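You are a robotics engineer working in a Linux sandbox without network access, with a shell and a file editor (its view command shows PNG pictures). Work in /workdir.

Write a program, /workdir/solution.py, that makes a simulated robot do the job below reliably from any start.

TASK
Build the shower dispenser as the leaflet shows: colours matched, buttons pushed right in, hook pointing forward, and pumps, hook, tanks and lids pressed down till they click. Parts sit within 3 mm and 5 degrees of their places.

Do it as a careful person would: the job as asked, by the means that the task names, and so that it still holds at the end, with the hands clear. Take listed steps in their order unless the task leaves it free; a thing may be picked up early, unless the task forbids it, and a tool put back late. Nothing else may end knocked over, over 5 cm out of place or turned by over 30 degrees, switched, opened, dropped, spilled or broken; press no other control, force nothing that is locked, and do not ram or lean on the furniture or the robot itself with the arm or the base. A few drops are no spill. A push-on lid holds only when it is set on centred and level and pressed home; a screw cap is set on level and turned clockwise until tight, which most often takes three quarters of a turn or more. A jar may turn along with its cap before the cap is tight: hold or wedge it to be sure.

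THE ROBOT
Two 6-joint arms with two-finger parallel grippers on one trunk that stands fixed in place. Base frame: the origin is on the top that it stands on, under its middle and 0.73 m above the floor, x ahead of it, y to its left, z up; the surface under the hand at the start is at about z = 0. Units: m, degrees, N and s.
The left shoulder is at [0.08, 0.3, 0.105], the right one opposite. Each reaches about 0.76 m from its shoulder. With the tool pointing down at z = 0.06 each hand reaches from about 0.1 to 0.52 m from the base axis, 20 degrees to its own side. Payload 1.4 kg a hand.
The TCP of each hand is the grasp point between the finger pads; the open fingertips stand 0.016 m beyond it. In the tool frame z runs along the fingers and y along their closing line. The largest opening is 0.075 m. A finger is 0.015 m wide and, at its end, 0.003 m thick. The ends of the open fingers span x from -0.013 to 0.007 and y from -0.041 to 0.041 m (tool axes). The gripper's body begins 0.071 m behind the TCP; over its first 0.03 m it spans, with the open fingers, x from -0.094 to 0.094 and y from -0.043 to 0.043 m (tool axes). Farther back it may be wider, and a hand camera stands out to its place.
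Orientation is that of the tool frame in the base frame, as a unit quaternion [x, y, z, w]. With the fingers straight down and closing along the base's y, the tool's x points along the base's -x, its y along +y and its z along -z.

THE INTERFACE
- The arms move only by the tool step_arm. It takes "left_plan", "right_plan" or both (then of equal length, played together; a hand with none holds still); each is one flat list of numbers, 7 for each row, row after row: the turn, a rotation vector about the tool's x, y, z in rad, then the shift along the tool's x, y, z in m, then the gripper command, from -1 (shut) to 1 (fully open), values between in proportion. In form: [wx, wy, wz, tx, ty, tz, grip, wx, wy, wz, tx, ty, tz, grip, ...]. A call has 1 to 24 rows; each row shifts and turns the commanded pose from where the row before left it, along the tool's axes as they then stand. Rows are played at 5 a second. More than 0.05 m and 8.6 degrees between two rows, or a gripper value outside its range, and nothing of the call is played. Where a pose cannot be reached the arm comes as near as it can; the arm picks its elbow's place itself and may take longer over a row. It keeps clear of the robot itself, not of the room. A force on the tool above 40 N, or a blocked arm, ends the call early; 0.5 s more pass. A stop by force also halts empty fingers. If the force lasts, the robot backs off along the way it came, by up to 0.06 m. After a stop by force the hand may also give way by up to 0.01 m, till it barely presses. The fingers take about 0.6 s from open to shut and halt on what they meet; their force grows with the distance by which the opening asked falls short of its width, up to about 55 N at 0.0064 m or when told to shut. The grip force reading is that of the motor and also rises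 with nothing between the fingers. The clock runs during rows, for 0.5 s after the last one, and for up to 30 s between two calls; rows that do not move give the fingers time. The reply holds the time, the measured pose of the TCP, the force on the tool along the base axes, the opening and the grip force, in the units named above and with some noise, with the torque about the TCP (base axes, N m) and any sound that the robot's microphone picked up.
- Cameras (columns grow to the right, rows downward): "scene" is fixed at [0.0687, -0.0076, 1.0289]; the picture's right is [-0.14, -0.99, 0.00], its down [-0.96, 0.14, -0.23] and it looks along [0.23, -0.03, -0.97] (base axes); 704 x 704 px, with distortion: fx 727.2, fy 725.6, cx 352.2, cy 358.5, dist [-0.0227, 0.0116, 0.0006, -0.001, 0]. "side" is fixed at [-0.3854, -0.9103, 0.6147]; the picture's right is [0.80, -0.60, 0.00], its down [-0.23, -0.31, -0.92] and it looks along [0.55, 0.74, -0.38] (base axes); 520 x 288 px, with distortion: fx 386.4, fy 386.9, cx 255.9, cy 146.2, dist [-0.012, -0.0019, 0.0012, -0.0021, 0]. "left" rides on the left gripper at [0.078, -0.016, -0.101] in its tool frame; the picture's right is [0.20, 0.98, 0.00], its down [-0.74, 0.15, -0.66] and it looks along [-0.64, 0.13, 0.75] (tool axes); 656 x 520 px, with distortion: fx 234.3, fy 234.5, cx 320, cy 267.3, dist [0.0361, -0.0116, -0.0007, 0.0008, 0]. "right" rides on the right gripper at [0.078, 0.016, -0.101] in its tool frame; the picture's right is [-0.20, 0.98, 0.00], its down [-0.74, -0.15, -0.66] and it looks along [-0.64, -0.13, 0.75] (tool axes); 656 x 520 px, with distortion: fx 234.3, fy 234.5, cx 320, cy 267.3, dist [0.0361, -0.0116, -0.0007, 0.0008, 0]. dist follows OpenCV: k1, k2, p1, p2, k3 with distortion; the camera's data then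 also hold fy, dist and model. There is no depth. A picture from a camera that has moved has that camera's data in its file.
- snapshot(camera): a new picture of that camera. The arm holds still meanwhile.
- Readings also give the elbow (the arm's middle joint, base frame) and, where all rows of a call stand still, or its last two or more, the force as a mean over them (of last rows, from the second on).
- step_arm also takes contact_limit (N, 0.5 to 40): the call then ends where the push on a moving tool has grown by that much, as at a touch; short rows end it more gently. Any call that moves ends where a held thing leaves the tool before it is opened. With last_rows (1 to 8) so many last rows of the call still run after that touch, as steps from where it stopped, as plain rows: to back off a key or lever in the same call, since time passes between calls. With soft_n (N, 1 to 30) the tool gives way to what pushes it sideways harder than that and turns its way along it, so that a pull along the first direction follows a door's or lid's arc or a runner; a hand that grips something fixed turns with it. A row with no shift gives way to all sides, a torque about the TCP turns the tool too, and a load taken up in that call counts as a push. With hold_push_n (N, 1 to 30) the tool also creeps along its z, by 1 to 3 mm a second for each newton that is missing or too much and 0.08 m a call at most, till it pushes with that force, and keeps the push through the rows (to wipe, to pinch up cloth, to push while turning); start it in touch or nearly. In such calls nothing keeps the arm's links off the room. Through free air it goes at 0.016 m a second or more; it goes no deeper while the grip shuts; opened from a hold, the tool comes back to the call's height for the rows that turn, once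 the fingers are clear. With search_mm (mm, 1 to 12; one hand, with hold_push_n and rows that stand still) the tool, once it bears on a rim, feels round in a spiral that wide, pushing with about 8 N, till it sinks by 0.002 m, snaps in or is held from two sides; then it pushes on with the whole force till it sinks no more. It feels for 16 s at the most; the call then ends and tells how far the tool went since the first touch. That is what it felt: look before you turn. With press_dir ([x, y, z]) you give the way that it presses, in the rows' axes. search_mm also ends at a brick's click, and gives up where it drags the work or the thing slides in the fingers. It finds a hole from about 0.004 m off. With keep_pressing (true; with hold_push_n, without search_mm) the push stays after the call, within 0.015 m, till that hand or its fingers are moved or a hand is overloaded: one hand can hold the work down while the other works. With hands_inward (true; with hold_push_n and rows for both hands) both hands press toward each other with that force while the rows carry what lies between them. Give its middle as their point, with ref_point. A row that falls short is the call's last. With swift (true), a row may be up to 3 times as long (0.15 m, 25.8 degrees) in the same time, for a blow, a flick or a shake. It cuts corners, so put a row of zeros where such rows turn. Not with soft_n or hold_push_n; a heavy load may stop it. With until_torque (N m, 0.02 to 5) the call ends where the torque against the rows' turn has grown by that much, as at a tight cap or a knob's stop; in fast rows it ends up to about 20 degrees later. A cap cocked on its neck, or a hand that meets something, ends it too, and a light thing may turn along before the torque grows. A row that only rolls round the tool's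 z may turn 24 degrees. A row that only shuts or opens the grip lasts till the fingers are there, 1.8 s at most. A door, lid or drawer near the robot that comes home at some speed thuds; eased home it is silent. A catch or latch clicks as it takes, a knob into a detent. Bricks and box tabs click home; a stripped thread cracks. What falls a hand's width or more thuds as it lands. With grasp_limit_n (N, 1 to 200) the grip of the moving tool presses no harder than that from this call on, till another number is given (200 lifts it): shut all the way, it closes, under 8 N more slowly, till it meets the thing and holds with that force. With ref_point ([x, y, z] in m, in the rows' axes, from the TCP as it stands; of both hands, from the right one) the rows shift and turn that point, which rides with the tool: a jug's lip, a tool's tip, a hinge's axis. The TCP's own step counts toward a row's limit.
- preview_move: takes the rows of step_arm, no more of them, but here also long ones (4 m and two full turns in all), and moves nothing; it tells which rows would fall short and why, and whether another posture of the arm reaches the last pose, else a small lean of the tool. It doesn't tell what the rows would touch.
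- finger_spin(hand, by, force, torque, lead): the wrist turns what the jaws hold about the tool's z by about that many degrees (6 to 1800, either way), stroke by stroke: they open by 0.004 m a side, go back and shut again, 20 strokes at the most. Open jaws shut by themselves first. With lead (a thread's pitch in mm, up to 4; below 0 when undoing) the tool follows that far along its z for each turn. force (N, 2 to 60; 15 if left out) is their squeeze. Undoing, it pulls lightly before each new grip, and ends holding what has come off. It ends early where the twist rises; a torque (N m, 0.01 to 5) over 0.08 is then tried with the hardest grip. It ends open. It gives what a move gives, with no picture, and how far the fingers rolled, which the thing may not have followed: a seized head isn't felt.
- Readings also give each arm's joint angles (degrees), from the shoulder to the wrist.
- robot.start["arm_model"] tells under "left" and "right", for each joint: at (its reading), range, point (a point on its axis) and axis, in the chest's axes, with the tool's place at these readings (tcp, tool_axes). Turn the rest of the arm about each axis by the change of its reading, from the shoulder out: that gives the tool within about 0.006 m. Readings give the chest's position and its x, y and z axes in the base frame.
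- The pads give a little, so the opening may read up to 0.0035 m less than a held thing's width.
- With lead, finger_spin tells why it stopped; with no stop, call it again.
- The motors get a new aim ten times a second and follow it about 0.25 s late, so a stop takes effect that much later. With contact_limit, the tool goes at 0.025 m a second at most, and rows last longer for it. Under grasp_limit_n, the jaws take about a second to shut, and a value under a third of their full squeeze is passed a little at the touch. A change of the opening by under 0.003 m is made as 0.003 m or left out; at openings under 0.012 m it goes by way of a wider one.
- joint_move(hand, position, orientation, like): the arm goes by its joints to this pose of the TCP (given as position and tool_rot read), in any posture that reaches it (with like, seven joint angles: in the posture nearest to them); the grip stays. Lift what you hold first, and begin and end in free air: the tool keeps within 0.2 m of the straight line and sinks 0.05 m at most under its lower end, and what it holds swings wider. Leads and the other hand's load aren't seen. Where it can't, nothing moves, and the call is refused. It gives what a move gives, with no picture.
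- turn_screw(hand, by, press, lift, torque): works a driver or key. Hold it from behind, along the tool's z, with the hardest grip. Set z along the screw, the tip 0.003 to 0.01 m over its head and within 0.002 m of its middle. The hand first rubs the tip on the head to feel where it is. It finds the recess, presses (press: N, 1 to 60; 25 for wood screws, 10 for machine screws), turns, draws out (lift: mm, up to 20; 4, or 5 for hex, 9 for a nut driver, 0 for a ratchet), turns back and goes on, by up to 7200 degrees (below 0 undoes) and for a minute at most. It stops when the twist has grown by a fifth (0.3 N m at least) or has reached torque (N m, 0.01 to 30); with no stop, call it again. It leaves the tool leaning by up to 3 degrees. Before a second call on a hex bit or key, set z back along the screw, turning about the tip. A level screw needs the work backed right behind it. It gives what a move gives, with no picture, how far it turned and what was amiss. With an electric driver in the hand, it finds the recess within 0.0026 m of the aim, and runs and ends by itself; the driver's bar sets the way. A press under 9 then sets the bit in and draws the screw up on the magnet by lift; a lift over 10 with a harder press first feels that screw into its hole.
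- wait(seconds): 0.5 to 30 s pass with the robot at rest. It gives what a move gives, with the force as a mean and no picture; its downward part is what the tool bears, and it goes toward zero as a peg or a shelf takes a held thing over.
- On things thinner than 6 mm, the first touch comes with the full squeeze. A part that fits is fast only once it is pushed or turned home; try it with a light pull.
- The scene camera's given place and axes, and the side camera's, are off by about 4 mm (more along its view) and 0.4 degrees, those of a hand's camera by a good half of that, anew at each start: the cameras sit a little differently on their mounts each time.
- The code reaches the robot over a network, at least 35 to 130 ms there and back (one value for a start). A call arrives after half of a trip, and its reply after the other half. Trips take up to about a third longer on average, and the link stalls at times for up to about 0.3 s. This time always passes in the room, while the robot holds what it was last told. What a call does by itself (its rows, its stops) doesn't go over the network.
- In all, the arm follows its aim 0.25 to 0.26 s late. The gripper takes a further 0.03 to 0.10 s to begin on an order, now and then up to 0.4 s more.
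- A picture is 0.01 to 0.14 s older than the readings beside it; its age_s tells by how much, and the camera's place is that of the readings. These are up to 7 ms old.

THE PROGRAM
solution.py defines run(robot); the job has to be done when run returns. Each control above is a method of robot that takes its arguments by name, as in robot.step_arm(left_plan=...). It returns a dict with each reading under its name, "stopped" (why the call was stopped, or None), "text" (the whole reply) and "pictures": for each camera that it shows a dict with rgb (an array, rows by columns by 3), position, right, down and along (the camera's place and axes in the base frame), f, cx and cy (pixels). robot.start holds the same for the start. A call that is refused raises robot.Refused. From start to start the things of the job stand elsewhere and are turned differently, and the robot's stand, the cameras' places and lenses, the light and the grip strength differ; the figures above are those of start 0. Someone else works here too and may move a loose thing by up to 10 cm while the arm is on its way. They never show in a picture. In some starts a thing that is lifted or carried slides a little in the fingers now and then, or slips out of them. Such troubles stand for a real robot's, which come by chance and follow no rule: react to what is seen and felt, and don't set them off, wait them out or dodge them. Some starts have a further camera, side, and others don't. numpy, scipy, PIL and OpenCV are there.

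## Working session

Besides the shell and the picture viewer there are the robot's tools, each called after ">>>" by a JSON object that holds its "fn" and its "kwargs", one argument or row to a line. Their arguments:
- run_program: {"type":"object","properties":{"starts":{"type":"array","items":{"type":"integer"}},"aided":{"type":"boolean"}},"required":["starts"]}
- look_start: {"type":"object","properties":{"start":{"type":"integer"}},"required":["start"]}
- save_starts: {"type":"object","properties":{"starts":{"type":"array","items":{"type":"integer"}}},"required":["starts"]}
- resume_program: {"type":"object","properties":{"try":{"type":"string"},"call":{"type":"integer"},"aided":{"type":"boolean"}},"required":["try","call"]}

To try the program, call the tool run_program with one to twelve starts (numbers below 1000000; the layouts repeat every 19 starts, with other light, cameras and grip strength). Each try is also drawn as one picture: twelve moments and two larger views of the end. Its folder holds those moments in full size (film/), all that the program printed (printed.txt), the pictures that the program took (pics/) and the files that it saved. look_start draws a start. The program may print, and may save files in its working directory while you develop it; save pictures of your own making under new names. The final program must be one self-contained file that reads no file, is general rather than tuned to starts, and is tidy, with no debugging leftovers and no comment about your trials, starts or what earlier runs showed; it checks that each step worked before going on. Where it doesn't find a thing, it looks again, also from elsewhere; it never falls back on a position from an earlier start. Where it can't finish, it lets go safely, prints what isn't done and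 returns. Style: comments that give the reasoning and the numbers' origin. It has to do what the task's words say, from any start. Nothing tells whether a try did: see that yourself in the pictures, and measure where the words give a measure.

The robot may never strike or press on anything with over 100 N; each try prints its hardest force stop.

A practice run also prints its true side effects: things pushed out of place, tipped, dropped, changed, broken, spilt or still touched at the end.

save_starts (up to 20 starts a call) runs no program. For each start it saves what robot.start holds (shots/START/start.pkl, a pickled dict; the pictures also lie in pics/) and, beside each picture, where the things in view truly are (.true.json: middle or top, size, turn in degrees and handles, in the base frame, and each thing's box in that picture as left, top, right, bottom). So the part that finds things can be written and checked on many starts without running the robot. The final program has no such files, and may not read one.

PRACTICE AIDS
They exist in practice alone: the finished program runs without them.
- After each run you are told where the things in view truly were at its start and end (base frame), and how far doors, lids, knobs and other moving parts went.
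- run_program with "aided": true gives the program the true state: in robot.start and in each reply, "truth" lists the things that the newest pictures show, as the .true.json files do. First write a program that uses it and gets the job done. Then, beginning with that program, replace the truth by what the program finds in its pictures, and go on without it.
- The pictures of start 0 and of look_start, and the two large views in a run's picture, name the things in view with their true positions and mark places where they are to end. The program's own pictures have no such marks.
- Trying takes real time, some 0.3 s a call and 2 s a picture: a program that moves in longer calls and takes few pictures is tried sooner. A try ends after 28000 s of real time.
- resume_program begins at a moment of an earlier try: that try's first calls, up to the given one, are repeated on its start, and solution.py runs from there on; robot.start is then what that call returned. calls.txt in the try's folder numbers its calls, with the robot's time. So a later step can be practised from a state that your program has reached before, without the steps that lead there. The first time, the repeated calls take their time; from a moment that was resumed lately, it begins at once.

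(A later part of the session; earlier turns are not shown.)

```bash
cd /workdir; cat src/h_plan.py
```

```text
# --------------------------------------------------------------------------
# Planning: which hand takes a part how, and whether it is set down on the way.
# --------------------------------------------------------------------------

OPENING = 7 * MM  # the least by which the fingers open beyond a part
REGRASP = 1.5     # the cost of setting a part down; a plain, roomy grasp costs about 0.3
FIRM, LIGHT = 36, 6  # N, as commanded: for most catches, and for a button, which only slides
TIPS = block([-7, -3, 16], [6, 3, 16]) * MM  # corners of the shut fingers' end


def effort(arm, tools, path, gap, boxes):
    """What it costs to take each tool pose through shifts (steps x poses x 3); inf if it can't be."""
    q = arm.solve(shift(path) @ tools)
    margin, cost = limit_gap(q).min(0), np.full(len(tools), np.inf)
    ok = margin > 2 * DEG
    if ok.any():
        gaps = arm.gaps(q[:, ok], np.broadcast_to(gap, ok.shape)[ok], boxes + arm.neighbour).min(0)
        # The ground's height is surer than the places of things, so it may come nearer.
        ground, things = gaps[:, :2].min(1), gaps[:, 2:].min(1)
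        lean = np.arccos(np.clip(-tools[ok, 2, 2], -1, 1))
        failed = length(q[:, ok, None] - arm.shunned).min(0)
        # The robot itself may stop a hand 1.5 cm before it would touch its own arm.
        total = (2 * np.exp(-margin[ok] / (6 * DEG)) + 0.6 * (lean / (60 * DEG)) ** 2
                 + 1.5 * np.exp(-abs(ground) / (2 * MM)) + 3 * np.exp(-abs(things) / (3 * MM))
                 + 3 * np.exp(-abs(gaps[:, -1]) / (12 * MM)) + 2 * np.exp(-failed / (20 * DEG)).sum(1))
        cost[ok] = np.where(np.minimum(ground, things) > 0.3 * MM, total, np.inf)
    return cost


def nearby(boxes, point):
    """The ground, and the boxes that a hand at this point, or its arm, could touch."""
    gaps = box_gaps(point[None], 0, boxes)
    return [one for k, (one, gap) in enumerate(zip(boxes, gaps))
            if k < 2 or gap < 0.16 or box_corners(*one)[:, 2].max() > 0.09]


class Station:
    """A pose in which a part is taken up or let go: on the ground, or part way into a seat."""

    def __init__(self, kind, pose, boxes, entry=None):
        self.kind, self.seat, self.pose = kind, None, pose
        self.out, self.lead = Z, np.zeros((0, 3))
        self.ahead = 0  # the cost of using it, and of what is still to come after it
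        if entry is not None:
            self.seat, self.out, self.ahead = pose, -pose[:3, :3] @ kind.way, 2 * entry
            self.depth, lead = kind.entries[entry]
            self.pose = shift(self.out * (kind.travel - self.depth)) @ pose
            self.lead = self.out * self.depth + lead @ pose[:3, :3].T
        self.boxes = nearby(boxes, pose[:3, 3])

    def clear(self, tools):
        """How far a tool must draw back for its fingertips to be 25 mm clear of the part."""
        top = max((box_corners(self.pose @ pose, half) @ self.out).max() for pose, half in self.kind.boxes)
        return np.maximum(top - (carry(tools, TIPS) @ self.out).min(-1) + 25 * MM, 35 * MM)

    def options(self, arm, grasps, widths):
        """Tool poses and their costs, for each grasp and each twin of the part's pose."""
        tools = self.pose @ self.kind.twins @ grasps[:, None]
        # No finger gets under a part, so the fingers close within 20 degrees of level.
        some = (abs(tools[..., 2, 1]) < 0.35) & (tools[..., 2, 2] < 0.1)
        cost = np.full(some.shape, np.inf)
        if some.any():
            back = np.linspace(0, self.clear(tools[some]), 4)[..., None] * self.out
            path = np.vstack([back, self.lead[:, None] + 0 * back[:1]])
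            gap = np.broadcast_to(widths[:, None] + OPENING, some.shape)[some]
            cost[some] = effort(arm, tools[some], path, gap, self.boxes)
        if self.seat is not None:
            # A camera is least sure along its line of sight, so that should run the way in.
            sight = unit((tools @ arm.mount)[..., :3, 3] - self.pose[:3, 3])
            cost += (between(sight, self.out) / (60 * DEG)) ** 2 * 2.2 * MM / self.kind.slack
        return tools, cost

    def costs(self, arms):
        """For each arm and each of the kind's grasps."""
        return np.array([self.options(arm, self.kind.grasps, self.kind.widths)[1].min(1) for arm in arms])

    def opening(self, arm, tool, width):
        """The gap that leaves the fingers as much room inside as outside, up to 12 mm."""
        q = arm.solve(shift(np.linspace(0, self.clear(tool), 4)[:, None] * self.out) @ tool)
        gaps = np.minimum(width + np.arange(OPENING, 25 * MM, MM), FULL_GAP)
        outside = arm.gaps(q[:, None] + np.zeros((len(gaps), 6)), gaps, self.boxes)
        sound = outside[..., :2].min((0, 2)) > outside[:, 0, :2].min() - 0.5 * MM
        return gaps[(np.minimum(outside[..., 2:].min((0, 2)), (gaps - width) / 2) * sound).argmax()]


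class Plan:
    """The cheapest ways for a part to its seat, straight or by free places on the board.

    Given boxes to keep free, the part is only to be laid aside, anywhere outside them.
    Given another part to ignore, the plan is for when that one has gone.
    """

    def __init__(self, bench, arms, part, keep_free=None, ignore=None):
        self.bench, self.arms, self.part, self.kind = bench, arms, part, part.kind
        self.boxes, self.stages = bench.obstacles(part, ignore), []
        self.keep_free, self.without = keep_free, (part, ignore)
        if keep_free is None:
            self.goals = [Station(self.kind, seat, self.boxes, entry) for seat in bench.seats(part)
                          for entry in range(len(self.kind.entries))]
        else:
            self.goals = list(self.places(keep_free, self.kind.rests[:self.kind.usual]))
        # For each arm and grasp, the cost from holding the part to having it at a goal.
        self.held = np.full((len(arms), len(self.kind.grasps)), np.inf)
        for goal in self.goals:
            self.held = np.minimum(self.held, goal.costs(arms) + goal.ahead)

    def places(self, keep_free, rests):
        """Stations at eight roomy spots on the board. Near the body, a hand's place is surest."""
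        boxes, balls = self.boxes[2:] + keep_free, self.kind.balls
        grid = np.mgrid[-110:125:10, -320:350:10, 20:21].reshape(3, -1).T
        edge = np.minimum(grid - BOARD[0], BOARD[1] - grid)[:, :2].min(1) * MM
        spots = carry(self.bench.body, grid * MM)
        room = np.minimum(box_gaps(spots[:, None], 0, boxes).min(-1), edge + 20 * MM)
        room = np.minimum(room, 0.07) - 0.03 * length(grid) * MM
        for _ in range(8):
            spot, remote = spots[room.argmax()], length(grid[room.argmax()]) / 330
            room[length(spots - spot) < 0.09] = -1
            for rest, period in rests:
                for pose in shift([*spot[:2], BOARD_TOP * MM]) @ self.kind.lying(rest, period, 30):
                    middles = carry(pose, balls[:, :3])
                    if self.bench.height(middles).all() and box_gaps(middles, balls[:, 3], boxes).min() > 8 * MM:
                        station = Station(self.kind, pose, self.boxes)
                        station.ahead = remote ** 2
                        yield station

    def widen(self):
        """Also allow for setting the part down, up to three times."""
        if self.stages:
            return
        self.stages = list(self.places([], self.kind.rests))
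        costs = np.array([stage.costs(self.arms) for stage in self.stages]).reshape(-1, *self.held.shape)
        own = REGRASP + np.array([stage.ahead for stage in self.stages])
        for _ in range(3):
            ahead = own + (costs + self.kind.costs + self.held).min((1, 2))
            self.held = np.minimum(self.held, (costs + ahead[:, None, None]).min(0, initial=np.inf))
        for stage, cost in zip(self.stages, ahead):
            stage.ahead = cost

    def pick(self, near=None):
        """The best way to take the part: cost, arm, tool pose, grasp number and station."""
        here = Station(self.kind, self.part.pose, self.bench.obstacles(*self.without))
        tools, costs = (np.array(column) for column in zip(*[
            here.options(arm, self.kind.grasps, self.kind.widths) for arm in self.arms]))
        if near is not None:  # a hand that is there already is worth something
            turn = apart(near.tool(), tools[self.arms.index(near)])[1]
            costs[self.arms.index(near)] -= 0.6 * (turn < 15 * DEG)
        if (costs.min(2) + self.held).min() > REGRASP + 1:
            self.widen()
        costs = costs + (self.kind.costs + self.held)[..., None]
        best = np.unravel_index(costs.argmin(), costs.shape)
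        return costs[best], self.arms[best[0]], tools[best], best[1], here

    def place(self, arm):
        """The station that the part goes to, as it truly lies in the hand; at worst, back."""
        for _ in range(2):
            stations = self.goals + self.stages
            costs = np.array([station.options(arm, arm.grasp[None], np.array([arm.width]))[1][0]
                              + min(station.ahead, 50) for station in stations])
            if np.isfinite(costs).any():
                number, twin = np.unravel_index(costs.argmin(), costs.shape)
                arm.grasp = self.kind.twins[twin] @ arm.grasp
                return stations[number]
            self.widen()
        return Station(self.kind, arm.taken_at @ inverse(arm.grasp), self.boxes)


class Push:
    """The best pose of an arm at the end of pushing a part home, and the point that pushes."""

    def __init__(self, arm, kind, seat, boxes):
        self.arm, self.way = arm, seat[:3, :3] @ kind.way
        # The body stands loose in its jig. A push on a button that slants down by over
        # 11 degrees passes under the jig's back lip, and does not tip the body over it.
        self.direction = unit(self.way - 0.27 * Z)
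        self.width = 2 * kind.half[0] if kind is TANK else 0
        if self.width:  # a tank is open above, so it is pushed by its walls
            tools = (seat @ kind.twins[:, None] @ kind.grasps).reshape(-1, 4, 4)
            tools = tools[(tools[:, 2, 2] < -0.5) & (tools[:, 2, 3] > seat[2, 3] + 15 * MM)]
            spot, self.gap = seat[:3, 3], self.width + OPENING
            self.rise = (spot[2] + kind.half[2] - tools[:, 2, 3].min()) + 30 * MM
        else:
            yaw, lean, roll = np.mgrid[0:360:20, 0:75:5, 0:360:30].reshape(3, -1) * DEG
            tools = about(Z, yaw) @ about(Y, np.pi - lean) @ about(Z, roll - yaw)
            tools = tools[between(tools[:, :3, 2], self.way) < (88 if kind is BUTTON else 58) * DEG]
            spot, self.gap = carry(seat, -kind.nose[None])[0], 0
            self.rise = kind.travel - kind.entries[-1][0] + 25 * MM
            # The corner or edge of the tips that leads is put on the spot.
            corners = carry(tools, TIPS)
            depth = corners @ self.way
            weight = np.exp((depth - depth.max(1, keepdims=True)) / (0.7 * MM))
            leading = (corners * weight[..., None]).sum(1) / weight.sum(1, keepdims=True)
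            tools = shift(spot - leading - self.way * (depth.max(1) - leading @ self.way)[:, None]) @ tools
            balls = carry(inverse(seat) @ tools, hand_points(0))  # nothing else may touch first
            tools = tools[box_gaps(balls, HAND_BALLS[:, 3], kind.boxes).min(1) > -MM]
        slant = between(tools[:, :3, 2], self.way)
        path = np.linspace(-self.rise, 0, 4)[:, None, None] * self.way + np.zeros((len(tools), 3))
        cost = effort(arm, tools, path, self.gap, nearby(boxes, spot)) + (slant / (60 * DEG)) ** 2
        points, ok = carry(inverse(tools), spot[None])[:, 0], np.isfinite(cost)
        if ok.any():
            q = arm.solve(tools[ok])
            lead = leads(q + arm.offset, points[ok], self.direction * (LIGHT if kind is BUTTON else FIRM))
            cost[ok] += 2 * (abs(lead).max(1) / MOST_LEAD) ** 3 + 3 * (limit_gap(q + lead) < 0)
        self.cost, self.tool, self.point = cost.min(), tools[cost.argmin()], points[cost.argmin()]

    def before(self, distance):
        return shift(-distance * self.way) @ self.tool
```

```bash
cd /workdir; sed -n 1,290p src/i_job.py
```

```text
# --------------------------------------------------------------------------
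# The job.
# --------------------------------------------------------------------------

SURE = 0.5  # the body scores 0.6 to 0.9 where it is truly found
WORKSPACE = ([-140, -120, 0], [150, 130, 100])  # nothing is laid aside before or behind the body
ALOFT = [box([100, -900, 0], [900, 900, 125])]  # kept clear while tall parts may stand anywhere


class Job:
    def __init__(self, robot):
        self.robot, self.bench, self.rng = robot, Bench(), np.random.default_rng(0)
        self.arms = [Arm(robot, hand) for hand in SIDE]
        for arm, other in zip(self.arms, self.arms[::-1]):
            arm.neighbour = other.outline(other.parked)
        self.scene = given_pose(robot.start["pictures"]["scene"])
        self.searches = self.setbacks = 0

    # ----- Getting about

    def boxes(self, arm, *without):
        return self.bench.obstacles(*without) + [one for other in self.arms if other is not arm
                                                 for one in other.outline(other.q)]

    def move(self, arm, goal, extra=()):
        boxes, load = self.boxes(arm) + list(extra), arm.load()
        for _ in range(3):
            way = route(arm.wanted, goal, lambda q: arm.gaps(q, arm.opening, boxes, load), self.rng)
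            if way is not None:
                return arm.travel(way[1:])
        raise Trouble(f"the {arm.hand} arm finds no free way")

    def clear_start(self):
        """The fingers may start round the top of a standing tank: first straight up."""
        for arm in self.arms:
            lifts = arm.solve(shift(np.arange(0, 0.05, 0.005)[:, None] * Z) @ arm.tool())
            arm.follow(lifts[limit_gap(lifts) >= min(limit_gap(arm.q), DEG) - 1e-6])
            arm.travel([READY, arm.parked])

    def viewpoints(self, arm, target, count, extra=()):
        """Postures, unlike each other, that show a point to the hand's camera from 15 to 28 cm."""
        draws = self.rng.normal(size=(8000, 7))
        along = unit(draws[:, :3] * [0.6, 0.6, 0.2] + [0.4, 0, -1])
        right = unit(np.cross(along, draws[:, 3:6]))
        eye = target - along * self.rng.uniform(0.15, 0.28, (len(draws), 1))
        # The fingers fill the picture's lower half, so the point is put above the middle.
        cameras = rigid(np.stack([right, np.cross(along, right), along], -1), eye) @ about(X, -0.3 + 0.08 * draws[:, 6])
        q = arm.solve(cameras @ inverse(arm.mount))
        in_sight = box_gaps(np.linspace(eye, target, 20, axis=1), 0, self.bench.fixtures()).min(-1) > 0
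        q = q[in_sight & (limit_gap(q) > 8 * DEG)]
        q = q[arm.gaps(q, arm.opening, self.boxes(arm) + list(extra), arm.load()).min(-1) > 0.03]
        if not len(q):
            return []
        chosen = [q[length(q - np.median(q, 0)).argmin()]]
        while len(chosen) < count:
            chosen.append(q[length((q[:, None] - chosen) * LEVER).min(1).argmax()])
        return chosen

    # ----- Looking

    def picture(self, camera):
        return self.robot.snapshot(camera=camera)["pictures"][camera]

    @staticmethod
    def hold_view(arm, view, tool):
        """Put a hand's view at a pose of its tool, with the fingers and their load in the way."""
        view.pose, view.solids = tool @ arm.mount, placed(finger_shape(arm.gap), tool)
        if arm.part is not None:
            view.solids += placed(arm.part.shape, tool @ inverse(arm.grasp), 3 * MM)

    def register(self, arm, view):
        """Correct what is known of an arm's errors by the bench in its camera's view."""
        sigma, best = arm.uncertainty(), None
        near = np.clip(1.5 * sigma, spread(0.5, 2), spread(1.5, 6))  # how far one fit reaches
        lost = (sigma > near).any()
        for attempt in range(40 if lost else 6):
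            errors = self.rng.multivariate_normal(np.zeros(15), arm.doubt) * min(attempt / 4, 1)
            tool = arm.tool() @ twist(arm.slopes() @ errors + near * self.rng.normal(size=6) * (attempt > 0))
            self.hold_view(arm, view, tool)
            found = self.bench.locate(view, near, tool)
            if found.count > (40 if lost else 12) and (best is None or found.merit > best[0].merit):
                best = found, self.bench.body @ inverse(found.pose) @ tool
            if best is not None and best[0].score > SURE + 0.15:
                break
        good = best is not None and best[0].score > SURE
        if good:
            self.hold_view(arm, view, best[1])
            found = self.bench.locate(view, spread(0.5, 2), best[1])
            arm.learn(self.bench.body @ inverse(found.pose) @ best[1], found.weight)
        self.hold_view(arm, view, arm.tool())
        return good

    def look(self, arm, doubtful=False):
        view = View(self.picture(arm.hand), arm.mount)
        self.register(arm, view)
        if arm.part is not None:
            self.find_in_hand(arm, view, doubtful)
        return view

    def find_in_hand(self, arm, view, doubtful):
        """Between flat pads a part can only slide, and turn about the closing line."""
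        tool, solids = arm.tool(), self.bench.solids()
        view.solids = placed(finger_shape(arm.gap), tool)
        view.blind = np.maximum(view.blind, 0.6)  # glare may wash a face's colour out
        guess, pads = tool @ inverse(arm.grasp), tool @ shift(PAD * Z)

        def near(pose, degrees, millimetres):
            sigma = spread([0.6, degrees, 0.6], [millimetres, 0.4, millimetres])
            return fit([view], arm.part.shape, pose, sigma, pads, solids)

        best = near(guess, 1.3, 1.2)
        if doubtful or best.score < SURE + 0.05:  # it may have been taken askew, or have slipped
            slides = spread(0, [3, 0, 3]) * self.rng.normal(size=(19, 6))
            slipped = pads @ about(Y, np.arange(-45, 46, 5) * DEG) @ twist(slides) @ inverse(pads)
            rough = sorted((near(one @ guess, 3, 5) for one in slipped), key=lambda one: -one.merit)
            found = max((near(one.pose, 3, 2.5) for one in rough[:6]), key=lambda one: one.merit)
            lead = 0.05 if doubtful else 0.17
            if found.score > max(best.score + lead, SURE) and found.merit > (1 + lead) * best.merit:
                best = found
        self.debug = best
        if best.score > 0.35:
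            arm.grasp = inverse(best.pose) @ tool
        self.hold_view(arm, view, tool)

    def calibrate(self, arm):
        """Find the camera's place by the fingers, then the arm's errors by the body."""
        # Until then the hand may be 3 cm off, so it stays above the tallest part.
        mount, fingers, good = arm.mount, [], 0
        for q in self.viewpoints(arm, self.bench.body[:3, 3] + (DECK + 1) * MM * Z, 8, ALOFT):
            self.move(arm, q, ALOFT)
            picture = self.picture(arm.hand)
            fingers.append(View(picture, mount))
            found = fit(fingers, finger_shape(arm.gap), np.eye(4), spread(0.25, [1.7, 1.7, 3]), mount)
            arm.mount = inverse(found.pose) @ mount
            good += self.register(arm, View(picture, mount))
            if good == 4:
                return self.move(arm, arm.parked, ALOFT)
        raise Trouble(f"the {arm.hand} camera does not find the dispenser body")

    def scene_view(self):
        return View(self.picture("scene"), self.scene)

    def find_bench(self):
        view = self.scene_view()
        if not self.bench.find_body(view):
            raise Trouble("the dispenser body is not to be seen")
        # The body, standing level on the table, fixes the frame that all else is measured in.
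        found = self.bench.locate(view, spread(0.5, [5, 5, 8]), view.pose)
        self.scene = view.pose = self.bench.body @ inverse(found.pose) @ view.pose
        self.bench.find_surroundings(view)

    def park(self, but=None):
        for arm in self.arms:
            if arm is not but and not arm.is_parked():
                self.move(arm, arm.parked)

    def survey(self):
        self.park()
        view = self.scene_view()
        self.bench.review(view, False)
        return view

    def look_at(self, spot, number=1, extra=()):
        """The view from one of a spot's viewpoints, with the nearer hand that has any."""
        for arm in sorted(self.arms, key=lambda arm: length(arm.stand - spot)):
            self.park(but=arm)
            for q in self.viewpoints(arm, spot, number, extra)[-1:]:
                self.move(arm, q, extra)
                yield self.look(arm)
                return

    def search(self, wanted):
        """Seek parts with the hands' cameras, each time from other sides."""
        bench, scene = self.bench, self.survey()
        self.searches += 1
        for part in wanted:  # one that has been handled may have dropped into its seat
            for seat in bench.seats(part) if part.attempts and part.pose is None else []:
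                face = seat[:3, 3] - 1.1 * seat[:3, :3] @ part.kind.nose
                there = [(seat @ pose, half) for pose, half in part.kind.boxes]
                for view in self.look_at(face, self.searches, ALOFT + there):
                    found = bench.in_seat(view, part, seat)
                    if found.score - bench.mistrust(part, seat) > 0.35 and found.count > 12:
                        part.seat, part.pose = seat, found.pose
        # The board is gone over in ten fields, first those that the scene camera sees least of.
        fields = carry(bench.body, np.mgrid[-80:66:145, -300:301:150, 25:26].reshape(3, -1).T * MM)
        around = np.mgrid[-70:71:14, -70:71:14, 0:1].reshape(3, -1).T * MM
        for field in sorted(fields, key=lambda field: scene.sees(field + around, bench.solids()).mean()):
            if any(part.pose is None for part in wanted):
                for view in self.look_at(field, self.searches, ALOFT):
                    bench.review(view, True)

    def lose(self, part, why):
        self.bench.ghosts.append((part.kind, part.pose[:3, 3]))
        part.pose = part.seat = None
        raise Trouble(f"the {part.name} {why}")

    # ----- Taking and putting

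    def hover(self, arm, station, tool, load=NO_LOAD):
        """A pose over another in which the arm has room to come and go."""
        poses = shift((station.clear(tool) + np.arange(0, 0.1, 0.01)[:, None]) * station.out) @ tool
        q = arm.solve(poses)
        within = np.minimum.accumulate(limit_gap(q)) > 2 * DEG
        within[0] = True
        room = arm.gaps(q[within], arm.opening, station.boxes, load).min(-1)
        return poses[np.minimum(room, 20 * MM).argmax()]

    @staticmethod
    @contextlib.contextmanager
    def way_out(arm, *poses):
        """At close quarters, trouble first takes the hand back by these poses."""
        try:
            yield
        except Trouble:
            with contextlib.suppress(Trouble):
                arm.ease()
                if arm.part is None and arm.opening == 0 and arm.gap > 3 * MM:
                    arm.set_fingers(arm.gap + OPENING)
                for pose in poses:
                    arm.glide(pose, 5 * MM)
            raise

    def fetch(self, plan):
        """Bring a hand over the part, look again, and plan again until the hand is in place."""
        part, arm = plan.part, None
        for _ in range(5):
            cost, chosen, tool, number, here = plan.pick(near=arm)
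            if not np.isfinite(cost):
                raise Trouble(f"there is no way to take the {part.name}")
            width, off = part.kind.widths[number], inverse(chosen.tool()) @ tool
            if chosen is arm and across(off[:3, 3], arm.tool()[2, :3]) < 15 * MM \
                    and length(untwist(off)[:3]) < 15 * DEG:
                break
            arm = chosen
            self.park(but=arm)
            arm.opening = here.opening(arm, tool, width)
            self.move(arm, arm.solve(self.hover(arm, here, tool)))
            if part in self.bench.review(self.look(arm), True):
                self.lose(part, "is not where it was")
        else:
            raise Trouble(f"the {part.name} looks different each time")

        arm.opening = here.opening(arm, tool, width)
        with self.way_out(arm, shift(here.clear(tool) * Z) @ tool):
            arm.settle(shift((here.clear(tool) - 15 * MM) * Z) @ tool, 15 * MM * Z, Z, PAD * Z, 1.3 * MM)
            arm.glide(tool, 6 * MM)
            miss = untwist(inverse(tool) @ arm.tool())
            arm.set_fingers(0)
            if not -5 * MM < arm.gap - width < 3 * MM:
                raise Trouble(f"the fingers did not close on the {part.name}")
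            if part.kind is BUTTON and width > 30 * MM:  # the pads give by 0.7 mm
                felt = (36 if arm.gap < 36.3 * MM else 38) * MM
                part.pose = part.pose @ turns(4)[int(abs(felt - width) > MM)]
                part.bias, width = 1, felt
            # The pads centre and square the part, so only the rest of the miss stays.
            arm.grasp = inverse(part.pose) @ tool @ twist(miss * [0, 1, 0, 1, 0, 1])
            arm.part, arm.width, arm.taken_at, part.held, part.pose = part, width, tool, True, None
            arm.glide(self.hover(arm, here, tool, arm.load()))
        self.look(arm, doubtful=self.bench.may_lean(part, here.pose))
        return arm

    def deliver(self, plan, arm):
        """Take the held part to its next station, planned anew if it has shifted on the way."""
        for _ in range(3):
            station = plan.place(arm)
            pose, grasp = station.pose, arm.grasp
            if station.seat is None:
                self.move(arm, arm.solve(self.hover(arm, station, pose @ grasp, arm.load())))
            else:
                self.move(arm, arm.solve(shift(station.lead[-1]) @ pose @ grasp))
            self.look(arm)
            far, turn = apart(grasp, arm.grasp)
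            if far < 3 * MM and turn < 5 * DEG:
                break
        (self.set_down if station.seat is None else self.insert)(arm, station)
        return station

    def let_go(self, arm, station):
        part, tool = arm.part, arm.tool()
        part.pose, part.held, arm.part = tool @ inverse(arm.grasp), False, None
        arm.set_fingers(arm.width + OPENING)
        arm.opening = station.opening(arm, tool, arm.width)
        arm.glide(self.hover(arm, station, tool), 6 * MM)

    def set_down(self, arm, station):
        part, tool = arm.part, station.pose @ arm.grasp
        with self.way_out(arm, shift(station.clear(tool) * Z) @ tool):
            arm.glide(shift(8 * MM * Z) @ tool)
```

```bash
cd /workdir; sed -n 290,540p src/i_job.py
```

```text
            arm.glide(shift(8 * MM * Z) @ tool)
            arm.glide(shift(-2 * MM * Z) @ tool, 3 * MM)
            self.let_go(arm, station)
        part.pose = station.pose

    def insert(self, arm, station):
        """Peck at the seat until the part sinks in: line it up, go in lightly, else lift it off."""
        part, kind, out, pose = arm.part, arm.part.kind, station.out, station.pose
        clearance = station.depth + 3 * MM
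        back = station.lead[0] - out * clearance
        back *= min(1, 14 * MM / length(back))
        side = np.cross(out, station.seat[:3, 1])
        clicks = arm.clicks
        with self.way_out(arm, *(shift(np.vstack([out * clearance, station.lead])) @ pose @ arm.grasp)):
            for lead in station.lead[-2::-1]:
                arm.glide(shift(lead) @ pose @ arm.grasp)
            for peck in range(9):
                # Should the camera mislead, later pecks go round its aim, 137 degrees apart.
                nudge = spin(out * peck * 137 * DEG)[:3, :3] @ side * 0.4 * kind.slack * max(peck - 1, 0) ** 0.5
                goal = shift(nudge) @ pose
                for _ in range(3):
                    gate = shift(out * clearance) @ goal @ arm.grasp
                    nose = carry(inverse(arm.grasp), kind.nose[None])[0]
                    arm.settle(gate, back, out, nose, 0.4 * kind.slack)
                    self.look(arm)
                    aside = arm.aside(shift(out * clearance) @ goal @ arm.grasp, out, nose)
                    if aside < 0.6 * kind.slack:
                        break
                if aside > 2 * kind.slack:
                    raise Trouble(f"the {part.name} cannot be lined up")
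                if self.sink(arm, station, goal @ arm.grasp, nose):
                    part.seat, part.presses = station.seat, 0
                    self.let_go(arm, station)
                    if arm.clicks > clicks and kind is not BUTTON:
                        part.arrive()
                    return
                arm.glide(shift(out * clearance) @ goal @ arm.grasp, 4 * MM)
            raise Trouble(f"the {part.name} does not go into its seat")

    def sink(self, arm, station, goal, nose):
        """Go in with a few newtons. Tells whether the part is deep enough to stay."""
        def short():
            end = carry(arm.tool() @ inverse(arm.grasp), kind.nose[None]) - carry(station.pose, kind.nose[None])
            return end[0] @ station.out

        kind = arm.part.kind
        arm.glide(goal, 2.5 * MM)
        for force in (4, 7):
            if short() > 2 * MM:
                arm.bear(goal, -station.out, nose, -force * station.out)
        arm.ease()
        self.look(arm)
        return station.depth - short() > kind.stays

    # ----- Pressing home

    def measure(self, part, view):
        """By how much a part stands proud of its seat."""
        found = self.bench.in_seat(view, part, part.seat)
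        self.debug = found
        if found.score > 0.3:
            part.pose = found.pose
        elif found.count > 12 and part.kind is not HOOK:  # that one is too faint to be sure of
            self.lose(part, "is not in its seat")
        return (part.seat[:3, 3] - part.pose[:3, 3]) @ part.seat[:3, :3] @ part.kind.way

    def best_push(self, part):
        """An arm that is out already is worth something."""
        return min((Push(arm, part.kind, part.seat, self.bench.obstacles(part)) for arm in self.arms),
                   key=lambda push: push.cost + 0.5 * push.arm.is_parked())

    def press(self, part):
        """Look how a part sits, and push it in harder step by step until it clicks."""
        push = self.best_push(part)
        if not np.isfinite(push.cost):
            raise Trouble(f"there is no room to press the {part.name}")
        arm, slides = push.arm, part.kind is BUTTON
        self.park(but=arm)
        arm.opening = push.gap + 5 * MM * (push.gap > 0)
        self.move(arm, arm.solve(push.before(push.rise)))
        proud = max(self.measure(part, self.look(arm)), 0)
        # A button has no catch: it is home if it is seen there after a push. The camera
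        # errs by about 1 mm, so the more pushes there were, the more is put down to that.
        if part.presses >= (1 if slides else 3) and proud < min(1 + part.presses / 2, 2.8) * MM:
            if not slides:
                print(f"The {part.name} is down, but no click was heard.")
            return part.arrive()
        part.presses += 1
        # The robot stops at a reading of 40 N, to which some 46 N are commanded.
        forces = LIGHT * np.linspace(0.6, min(part.presses, 3), 2) if slides else (10, 18, 25, 31, 37, 43, 49)
        clicks = arm.clicks
        try:
            with self.way_out(arm, push.before(push.rise)):
                arm.settle(push.before(push.rise - 18 * MM if push.width else proud + 5 * MM),
                           -15 * MM * push.way, push.way, push.point, 1.2 * MM)
                if push.width:
                    arm.glide(push.before(proud), 5 * MM)
                    arm.set_fingers(0)
                    if arm.gap < push.width - 6 * MM:
                        self.lose(part, "is not felt in its seat")
                arm.glide(push.tool, 3 * MM)
                for force in forces:
                    if arm.clicks == clicks:
                        beyond = arm.bear(push.tool, push.way, push.point, force * push.direction)
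                        if beyond > (6 + force / 4) * MM:  # the arm flexes by 0.12 mm for each newton
                            self.lose(part, "is not felt in its seat")
                arm.ease()
                if push.width:
                    arm.set_fingers(push.gap)
                arm.glide(push.before(push.rise), 6 * MM)
        finally:
            if arm.clicks > clicks and part.seat is not None and not slides:
                part.arrive()

    def inspect(self):
        """The later work may have jolted a button, as nothing holds them in."""
        for view in self.look_at(carry(self.bench.body, np.array([[-60, BAY["pink"], 50]]) * MM)[0]):
            for part in self.bench.of(BUTTON):
                part.home, part.presses = False, 0
                if self.measure(part, view) < 1.8 * MM:
                    part.arrive()

    # ----- The order of work

    def unblock(self, plan, cost):
        """The plan itself, or one to lay aside a neighbour first, if that comes cheaper."""
        part, choices = plan.part, [(min(cost, 99) + plan.part.attempts, plan)]
        places = np.array([part.pose] + self.bench.seats(part))[:, :3, 3] * [1, 1, 0]
        keep_free = [box([-100, -100, 0], [100, 100, 100], shift(place)) for place in places]
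        keep_free.append(box(*WORKSPACE, self.bench.body))
        for other in self.bench.others(part):
            distance = length(places - other.pose[:3, 3] * [1, 1, 0]).min()
            if other.seat is None and distance < 0.15:
                eased = min(Plan(self.bench, self.arms, part, ignore=other).pick()[0], 50 + 100 * distance)
                if eased + REGRASP < cost:
                    aside = Plan(self.bench, self.arms, other, keep_free)
                    choices.append((eased + REGRASP + aside.pick()[0], aside))
        return min(choices, key=lambda choice: choice[0])[1]

    def advance(self, waiting):
        """Bring one of the parts of the present step nearer to being home."""
        for part in waiting:
            if part.seat is not None:
                part.attempts += 1
                return self.press(part)
        self.survey()
        plans = [Plan(self.bench, self.arms, part) for part in waiting if part.pose is not None]
        if not plans:
            self.search(waiting)
            if all(part.pose is None for part in waiting):
                raise Trouble(f"the {waiting[0].name} is not to be found")
            return
        cost, plan = min(((plan.pick()[0], plan) for plan in plans), key=lambda one: one[0] + one[1].part.attempts)
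        plan.part.attempts += 1
        if cost + plan.part.attempts > 4 * REGRASP + 1:
            plan = self.unblock(plan, cost)
        self.convey(plan)

    def convey(self, plan):
        for _ in range(4):
            if self.deliver(plan, self.fetch(plan)) in plan.goals:
                break
            plan = Plan(self.bench, self.arms, plan.part, plan.keep_free)

    def make_way(self, part):
        """Lay a part aside if the tanks, once they stand, would bar the hands from it."""
        if part.pose is not None and part.seat is None:
            tanks = box([-20, -78, DECK], [35, 104, 170], self.bench.body)
            now, later = (Station(part.kind, part.pose, self.bench.obstacles(part) + more).costs(self.arms).min()
                          for more in ([], [tanks]))
            if later > now + 2 * REGRASP:
                self.convey(Plan(self.bench, self.arms, part, [box(*WORKSPACE, self.bench.body)]))

    def recover(self):
        """Empty the hands: what has slipped out is looked for anew, what is held is laid down."""
        for arm in self.arms:
            part = arm.part
            if part is not None and arm.gap < arm.width - 6 * MM:
                arm.part, part.held = None, False
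            elif part is not None:
                self.look(arm)
                self.deliver(Plan(self.bench, self.arms, part, keep_free=[]), arm)

    def attempt(self, step, *arguments):
        """Tells whether a step went well. After many setbacks the job is given up."""
        try:
            self.recover()
            step(*arguments)
            return True
        except (Trouble, self.robot.Refused) as trouble:
            self.report(trouble)
            self.setbacks += 1
            if self.setbacks > 12:
                raise Trouble("there were too many setbacks") from trouble
            return False

    def persist(self, step, *arguments):
        while not self.attempt(step, *arguments):
            pass

    def build(self, kind):
        while waiting := [part for part in self.bench.of(kind) if not part.home]:
            if min(part.attempts for part in waiting) > 15:
                raise Trouble(f"the {waiting[0].name} does not go home")
            self.attempt(self.advance, waiting)

    def begin(self):
        self.clear_start()
        self.persist(self.find_bench)
        for arm in self.arms:
            self.persist(self.calibrate, arm)
        self.attempt(self.search, self.bench.parts)  # what is not known cannot be steered clear of

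    def work(self):
        self.begin()
        for kind in STEPS:
            for part in 2 * self.bench.parts if kind is TANK else ():  # twice, in case of a setback
                self.attempt(self.make_way, part)
            self.build(kind)
        self.attempt(self.inspect)
        self.build(BUTTON)

    def finish(self):
        """Lay down what is still held, take the hands clear, and tell how the work stands."""
        for step in (self.recover, self.recover, self.park, self.park) if self.bench.body is not None else ():
            with contextlib.suppress(Trouble, self.robot.Refused):
                step()
        undone = [part.name for kind in STEPS for part in self.bench.of(kind) if not part.home]
        print(f"Not done: {', '.join(undone)}." if undone else "The dispenser is built.")

    def report(self, trouble):
        print(f"Setback: {trouble}.")


def run(robot):
    job = Job(robot)
    try:
        job.work()
    except Trouble as trouble:
        print(f"Stopped, as {trouble}.")
    finally:
        job.finish()
```

```bash
cd /workdir/dev; cat build.py trace.py x5.py rec.py sub.py tr.sh looks.py bodyt.py; ls
```

```text
import glob,sys
src=''.join(open(f).read() for f in sorted(glob.glob('/workdir/src/*.py')))
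if len(sys.argv)>1: src+='\n\nimport sys; sys.path.insert(0,"/workdir/dev")\n'+open('/workdir/dev/trace.py').read()+'\n'+open('/workdir/dev/'+sys.argv[1]).read()
open('/workdir/solution.py','w').write(src); print(len(src.splitlines()),'lines')
import os,pickle,time,traceback,functools
from rec import Rec
np.set_printoptions(suppress=True,linewidth=200,precision=2)
def sixs(v): return '['+' '.join('%5.2f'%a for a in np.r_[v[:3]/DEG,v[3:]/MM])+']'
_tr=[None,None]
def T(*a):
    r=_tr[1]; line=('%4d %6.1f '%(r.n,r.time) if r is not None else '')+' '.join(str(x) for x in a)
    if _tr[0] is None: print(line)
    else: _tr[0].write(line+'\n'); _tr[0].flush()
def wrap(cls,name,before=None,after=None):
    f=getattr(cls,name)
    @functools.wraps(f)
    def g(*a,**k):
        c=before(*a,**k) if before else None; t=time.process_time()
        r=f(*a,**k)
        if after: after(r,c,time.process_time()-t,*a,**k)
        return r
    setattr(cls,name,g)
_loc=[]
wrap(Bench,'locate',after=lambda r,c,t,*a:_loc.append(r))
wrap(Job,'register',before=lambda s,arm,v:(_loc.clear(),arm.tool())[1],after=lambda r,c,t,s,arm,v:T('  reg',arm.hand,r,'%.2f/%d x%d'%(_loc[-1].score,_loc[-1].count,len(_loc)),sixs(untwist(inverse(c)@arm.tool())),'%.1fs'%t))
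def true_of(p,P):
    """the true entry nearest to pose P, with its centre in the program's frame"""
    R=_tr[1]
    if R is None or not R.truth: return None
    nm={'pump':'pump unit','hook':'flannel hook'}.get(p.kind.name)
    c=[t for t in R.truth if t['name']==nm or (p.colour and t['name'].startswith(p.colour) and t['name'].endswith(p.kind.name))]
    B=[t for t in R.start['truth'] if t['name']=='dispenser body'][0]['centre']
    ctr=carry(inverse(_job[0].bench.body)@P,np.array([[-0.0125,0,0.0015]])*(p.kind is HOOK))[0]
    c=[(np.array(t['centre'])-[B[0],B[1],0],t) for t in c]
    if not c: return None
    x,t=min(c,key=lambda a:length(a[0]-ctr))
    return 'true %s tilt %s yaw %s, est-true %s'%(np.round(x/MM),t['tilt'],t['yaw'],np.round((ctr-x)/MM,1))
_job=[None]
def rel(P): return sixs(untwist(inverse(_job[0].bench.body)@P))
def pstr(P): P=inverse(_job[0].bench.body)@P; return '%s up%s'%(np.round(P[:3,3]/MM),np.round(P[2,:3],2))
wrap(Job,'find_in_hand',before=lambda s,arm,v,f:arm.grasp,after=lambda r,c,t,s,arm,v,f:T('  hand %.2f/%d'%(s.debug.score,s.debug.count),sixs(untwist(shift(-PAD*Z)@inverse(arm.grasp)@c@shift(PAD*Z))),'gap %.1f'%(arm.gap/MM)))
wrap(Job,'look',after=lambda r,c,t,s,arm,*a,**k:arm.part is not None and T('   ',true_of(arm.part,arm.tool()@inverse(arm.grasp))))
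wrap(Arm,'settle',before=lambda s,*a:_tr[1].n,after=lambda r,c,t,s,g,b,ax,p,w:T('  settle x%d'%(_tr[1].n-c),'%.1f'%(s.aside(g,ax,p)/MM),sixs(untwist(inverse(g)@s.tool()))))
wrap(Arm,'glide',after=lambda r,c,t,s,g,*a:T('  glide',(s.tool()[:3,3]-g[:3,3])/MM,'F',s.force))
wrap(Arm,'set_fingers',after=lambda r,c,t,s,g,**k:T('  fingers %.1f -> %.1f'%(g/MM,s.gap/MM),_tr[1].last[s.hand+'_grip_force']))
wrap(Plan,'pick',after=lambda r,c,t,s,*a,**k:T(' pick',s.part.name,pstr(s.part.pose),'cost %.1f'%r[0],r[1].hand,'lean %.0f'%(np.arccos(np.clip(-r[2][2,2],-1,1))/DEG),'w%.0f'%(s.kind.widths[r[3]]/MM),'%.1fs'%t,true_of(s.part,s.part.pose)))
wrap(Plan,'place',after=lambda r,c,t,s,arm:T(' place','SEAT%.0f'%(r.depth/MM) if r.seat is not None else 'stage',pstr(r.pose),'lean %.0f'%(np.arccos(np.clip(-(r.pose@arm.grasp)[2,2],-1,1))/DEG)))
wrap(Bench,'review',after=lambda r,c,t,s,v,close:T('  review',close,'lost',[p.name for p in r],'missing',[p.name for p in s.parts if p.pose is None and not p.held],'%.1fs'%t))
def odd(r):
    return ' | '.join(l for l in r['text'].split('\n') if not l.startswith(('time','left_','right_','chest','left joints','right joints','truth','stops so far','head pan')))
wrap(Arm,'take',after=lambda r,c,t,s,rep:odd(rep) and _tr[1] is not None and T('  TEXT',odd(rep)[:400]))
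def save_state(job,arm=None):
    R=job.robot; parts=job.bench.parts
    os.makedirs('st',exist_ok=True); st=dict(arm=None if arm is None else job.arms.index(arm),scene=job.scene,rng=job.rng,bench={k:v for k,v in vars(job.bench).items() if k!='parts'},
        parts=[{k:v for k,v in vars(p).items() if k not in('kind','shape','debug')} for p in parts],
        arms=[{k:(parts.index(v) if k=='part' and v is not None else v) for k,v in vars(a).items() if k!='robot'} for a in job.arms],start=R.start.get('truth'))
    pickle.dump(st,open('st/%s_%d.pkl'%('state' if arm is None else 'look',R.n),'wb'))
def load_state(R,path):
    st=pickle.load(open(path,'rb')); job=Job.__new__(Job); job.robot=R; job.bench=Bench(); job.scene=st['scene']; job.rng=st['rng']; job.searches=job.setbacks=0
    vars(job.bench).update(st['bench'])
    for p,d in zip(job.bench.parts,st['parts']): vars(p).update(d)
    job.arms=[]
    for d in st['arms']:
        a=Arm.__new__(Arm); vars(a).update(d); a.robot=R
        if a.part is not None: a.part=job.bench.parts[a.part]
        job.arms.append(a)
    for a,o in zip(job.arms,job.arms[::-1]): a.neighbour=o.outline(o.parked)
    R.start=dict(R.start,truth=st['start']); _job[0]=job; job.looker=None if st.get('arm') is None else job.arms[st['arm']]
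    return job
wrap(Job,'look',before=lambda s,arm,*a,**k:save_state(s,arm))
wrap(Arm,'bear',after=lambda r,c,t,s,g,w,p,F:T('  bear %.0f'%length(F),(carry(s.tool(),p[None])-carry(g,p[None]))[0]/MM,'F',s.force,'lag %.1f'%(abs(s.aim-s.q).max()/DEG)))
wrap(Job,'measure',after=lambda r,c,t,s,p,v:T('  measure %.1f %.2f/%d'%(r/MM,s.debug.score,s.debug.count),sixs(untwist(inverse(p.seat)@p.pose)),true_of(p,p.pose)))
wrap(Job,'sink',before=lambda s,arm,st,*a:T(' gate',sixs(untwist(inverse(shift(st.out*(st.depth+3*MM))@a[0]@inverse(arm.grasp))@arm.tool()@inverse(arm.grasp)))),after=lambda r,c,t,s,arm,st,*a:T(' sink',r,((arm.tool()@inverse(arm.grasp))[:3,3]-st.pose[:3,3])/MM))
wrap(Job,'best_push',after=lambda r,c,t,s,p:T(' push',p.name,r.arm.hand,'cost %.1f lean %.0f'%(r.cost,between(r.tool[:3,2],-Z)/DEG),'%.1fs'%t))
wrap(Job,'look_at',before=lambda s,spot,*a:T(' look_at',np.round(carry(inverse(s.bench.body),spot[None])[0]/MM)))
wrap(Job,'unblock',after=lambda r,c,t,s,plan,cost:T(' unblock',plan.part.name,'->',r.part.name,'%.1fs'%t))
wrap(Part,'arrive',after=lambda r,c,t,s:T('HOME',s.name,true_of(s,s.pose)))
wrap(Job,'report',before=lambda s,tr:T('TROUBLE',tr))
wrap(Job,'advance',before=lambda s,w:(save_state(s),T('ADVANCE',[p.name for p in w])))
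class Cap(BaseException): pass
def _cap(s,*a):
    if s.robot.time>2700: raise Cap()
wrap(Job,'attempt',before=_cap)
def run(robot):
    R=Rec(robot); _tr[:]=[open('trace.txt','w'),R]; job=_job[0]=Job(R); t0=time.time()
    try: job.work(); T('DONE')
    except BaseException: T(traceback.format_exc()); print('failed',traceback.format_exc().splitlines()[-1])
    try: job.finish(); job.picture('scene')
    except BaseException: T(traceback.format_exc())
    T('END real %.0f cpu %.0f'%(time.time()-t0,time.process_time()))
"""dev wrapper: records every call, and can replay them."""
import pickle,cv2,numpy as np,os,time
def pack(r):
    r=dict(r)
    if 'pictures' in r: r['pictures']={c:dict(p,rgb=cv2.imencode('.png',p['rgb'],[cv2.IMWRITE_PNG_COMPRESSION,1])[1]) for c,p in r['pictures'].items()}
    return r
def unpack(r):
    r=dict(r)
    if 'pictures' in r: r['pictures']={c:dict(p,rgb=cv2.imdecode(p['rgb'],1)) for c,p in r['pictures'].items()}
    return r
class Rec:
    def __init__(s,robot,n0=0):
        s.robot=robot; s.start=robot.start; s.Refused=robot.Refused; s.f=open('log.pkl','wb'); s.n=n0; s.last=robot.start; s.truth=robot.start.get('truth'); s.time=0
        s.put(('start',{'n0':n0},pack(robot.start)))
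    def put(s,x): pickle.dump(x,s.f); s.f.flush()
    def __getattr__(s,name):
        if name.startswith('__'): raise AttributeError(name)
        def call(**k):
            r=getattr(s.robot,name)(**k); s.n+=1; s.put((name,k,pack(r)))
            if 'left_position' in r: s.last=r; s.time=r['time']
            if r.get('truth'): s.truth=r['truth']
            return r
        return call
def load_log(d):
    L=[]; f=open(os.path.join(d,'log.pkl'),'rb')
    while True:
        try: L.append(pickle.load(f))
        except Exception: return L
class End(BaseException): pass
class Replay:
    class Refused(Exception): pass
    def __init__(s,d,n=0,stop=None):
        s.L=load_log(d); s.start=unpack(s.L[0][2]); s.n0=s.L[0][1].get('n0',0); s.n=s.n0; s.stop=stop or len(s.L)-1+s.n0; s.last=s.start; s.truth=s.start.get('truth'); s.time=0
    def __getattr__(s,name):
        if name.startswith('__'): raise AttributeError(name)
        def call(**k):
            if s.n>=s.stop: raise End('end')
            s.n+=1; nm,kk,r=s.L[s.n-s.n0]
            if nm!=name or set(k)!=set(kk): raise End(f'call {s.n} differs: {nm} {list(kk)} vs {name} {list(k)}')
            if 'left_position' in r: s.last=r; s.time=r['time']
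            if r.get('truth'): s.truth=r['truth']
            return unpack(r)
        return call
def sub(p,a,b):
    p='/workdir/src/'+p if '/' not in p else p
    s=open(p).read(); assert s.count(a)==1,(p,a[:60],s.count(a)); open(p,'w').write(s.replace(a,b))
#!/bin/bash
# tr.sh RUN [from] [to] : compact trace
awk -v a=${2:-0} -v b=${3:-99999} '$1+0>=a && $1+0<=b || $1 !~ /^[0-9]+$/' /workdir/runs/$1/trace.txt | grep -v "TEXT head pan" | grep -v "reg .* True" | grep -v "review .* lost \[\] missing \[\]" | sed -E 's/^ *([0-9]+) +[0-9.]+ /\1 /; s/ +/ /g; s/\[ /[/g; s/ \]/]/g; s/\. / /g; s/\.\]/]/g; s/ [0-9.]+s / /; s/ [0-9.]+s$//' | cut -c1-220
"""python3 looks.py RUN n1 n2 ... : redo these looks with the present code (n = number of the snapshot call)"""
from load import *
import rec,load
exec(open('trace.py').read(),vars(load)); from load import *; from load import _tr,_job
def redo(d,n,L=None):
    R=rec.Replay(d) if L is None else L; R.n=n-1; _tr[:]=[None,R]
    job=load_state(R,f'{d}/st/look_{n-1}.pkl'); load.save_state=lambda *a:None
    return job,job.looker,job.look(job.looker)
def show(job,arm,v,s=1.5,crop=None):
    b=job.bench; items=[(BODY,b.body)]+[(p.shape,p.pose) for p in b.others()]
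    im=overlay(v,items,s,gamma=0.7); so=v.solids; v.solids=placed(finger_shape(arm.gap),arm.tool(),-0.5*MM)
    for sh,P,col in ([(arm.part.shape,arm.tool()@inverse(arm.grasp),(0,255,255))] if arm.part else [])+[(finger_shape(arm.gap),arm.tool(),(0,255,0))]:
        for u in v.edges(sh,P)[2]: cv2.circle(im,tuple(np.round(((u+.5)*s-.5)*16).astype(int)),14,col,-1,cv2.LINE_AA,4)
    v.solids=so
    if crop:
        c=v.project(carry(arm.tool(),np.array([[0,0,0.01]])))[0]*s; x,y=np.clip(c-crop/2,0,np.array(im.shape[1::-1])-crop).astype(int); im=im[y:y+crop,x:x+crop]
    return im
if __name__=='__main__':
    d=sys.argv[1]; R=rec.Replay(d); ims=[]; ns=[int(a) for a in sys.argv[2:] if a.isdigit()]; zoom='z' in sys.argv
    for n in ns: ims.append(show(*redo(d,n,R),*((2.5,600) if zoom else (1.4,None))))
    mont(ims,3 if zoom else 2,'../v/a.png',ns)
import sys,rec,numpy as np
L=rec.load_log(sys.argv[1]); last=None
names=sys.argv[2:] or ['dispenser body','brown work board']
for n,(nm,k,r) in enumerate(L):
    T=r.get('truth') or []
    cur={t['name']:(tuple(np.round(np.array(t['centre'])*1000).astype(int).tolist()),t['tilt'],t['yaw']) for t in T if t['name'] in names}
    last=last or {}
    for a,b in cur.items():
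        if last.get(a)!=b: print(n,a,b); last[a]=b
__pycache__
bodyt.py
build.py
cal1.pkl
cal14.pkl
cal6.pkl
cam0.py
cams.pkl
cams2.pkl
cams3.pkl
coll.pkl
collp.pkl
colours.pkl
det.py
fit0.py
kin0.py
lint.py
load.py
looks.py
mont.py
mounts.pkl
rec.py
replay.py
rob1.py
sub.py
t1.py
t10.py
t11.py
t12.py
t13.py
t14.py
t15.py
t16.py
t17.py
t18.py
t19.py
t2.py
t20.py
t21.py
t22.py
t23.py
t24.py
t25.py
t26.py
t27.py
t28.py
t29.py
t3.py
t30.py
t31.py
t32.py
t33.py
t34.py
t35.py
t36.py
t37.py
t38.py
t39.py
t4.py
t40.py
t41.py
t42.py
t43.py
t44.py
t45.py
t46.py
t47.py
t48.py
t49.py
t5.py
t5b.py
t6.py
t7.py
t8.py
t9.py
tr.sh
trace.py
x1.py
x2.py
x3.py
x4.py
x5.py
x6.py
x7.py
x8.py
```

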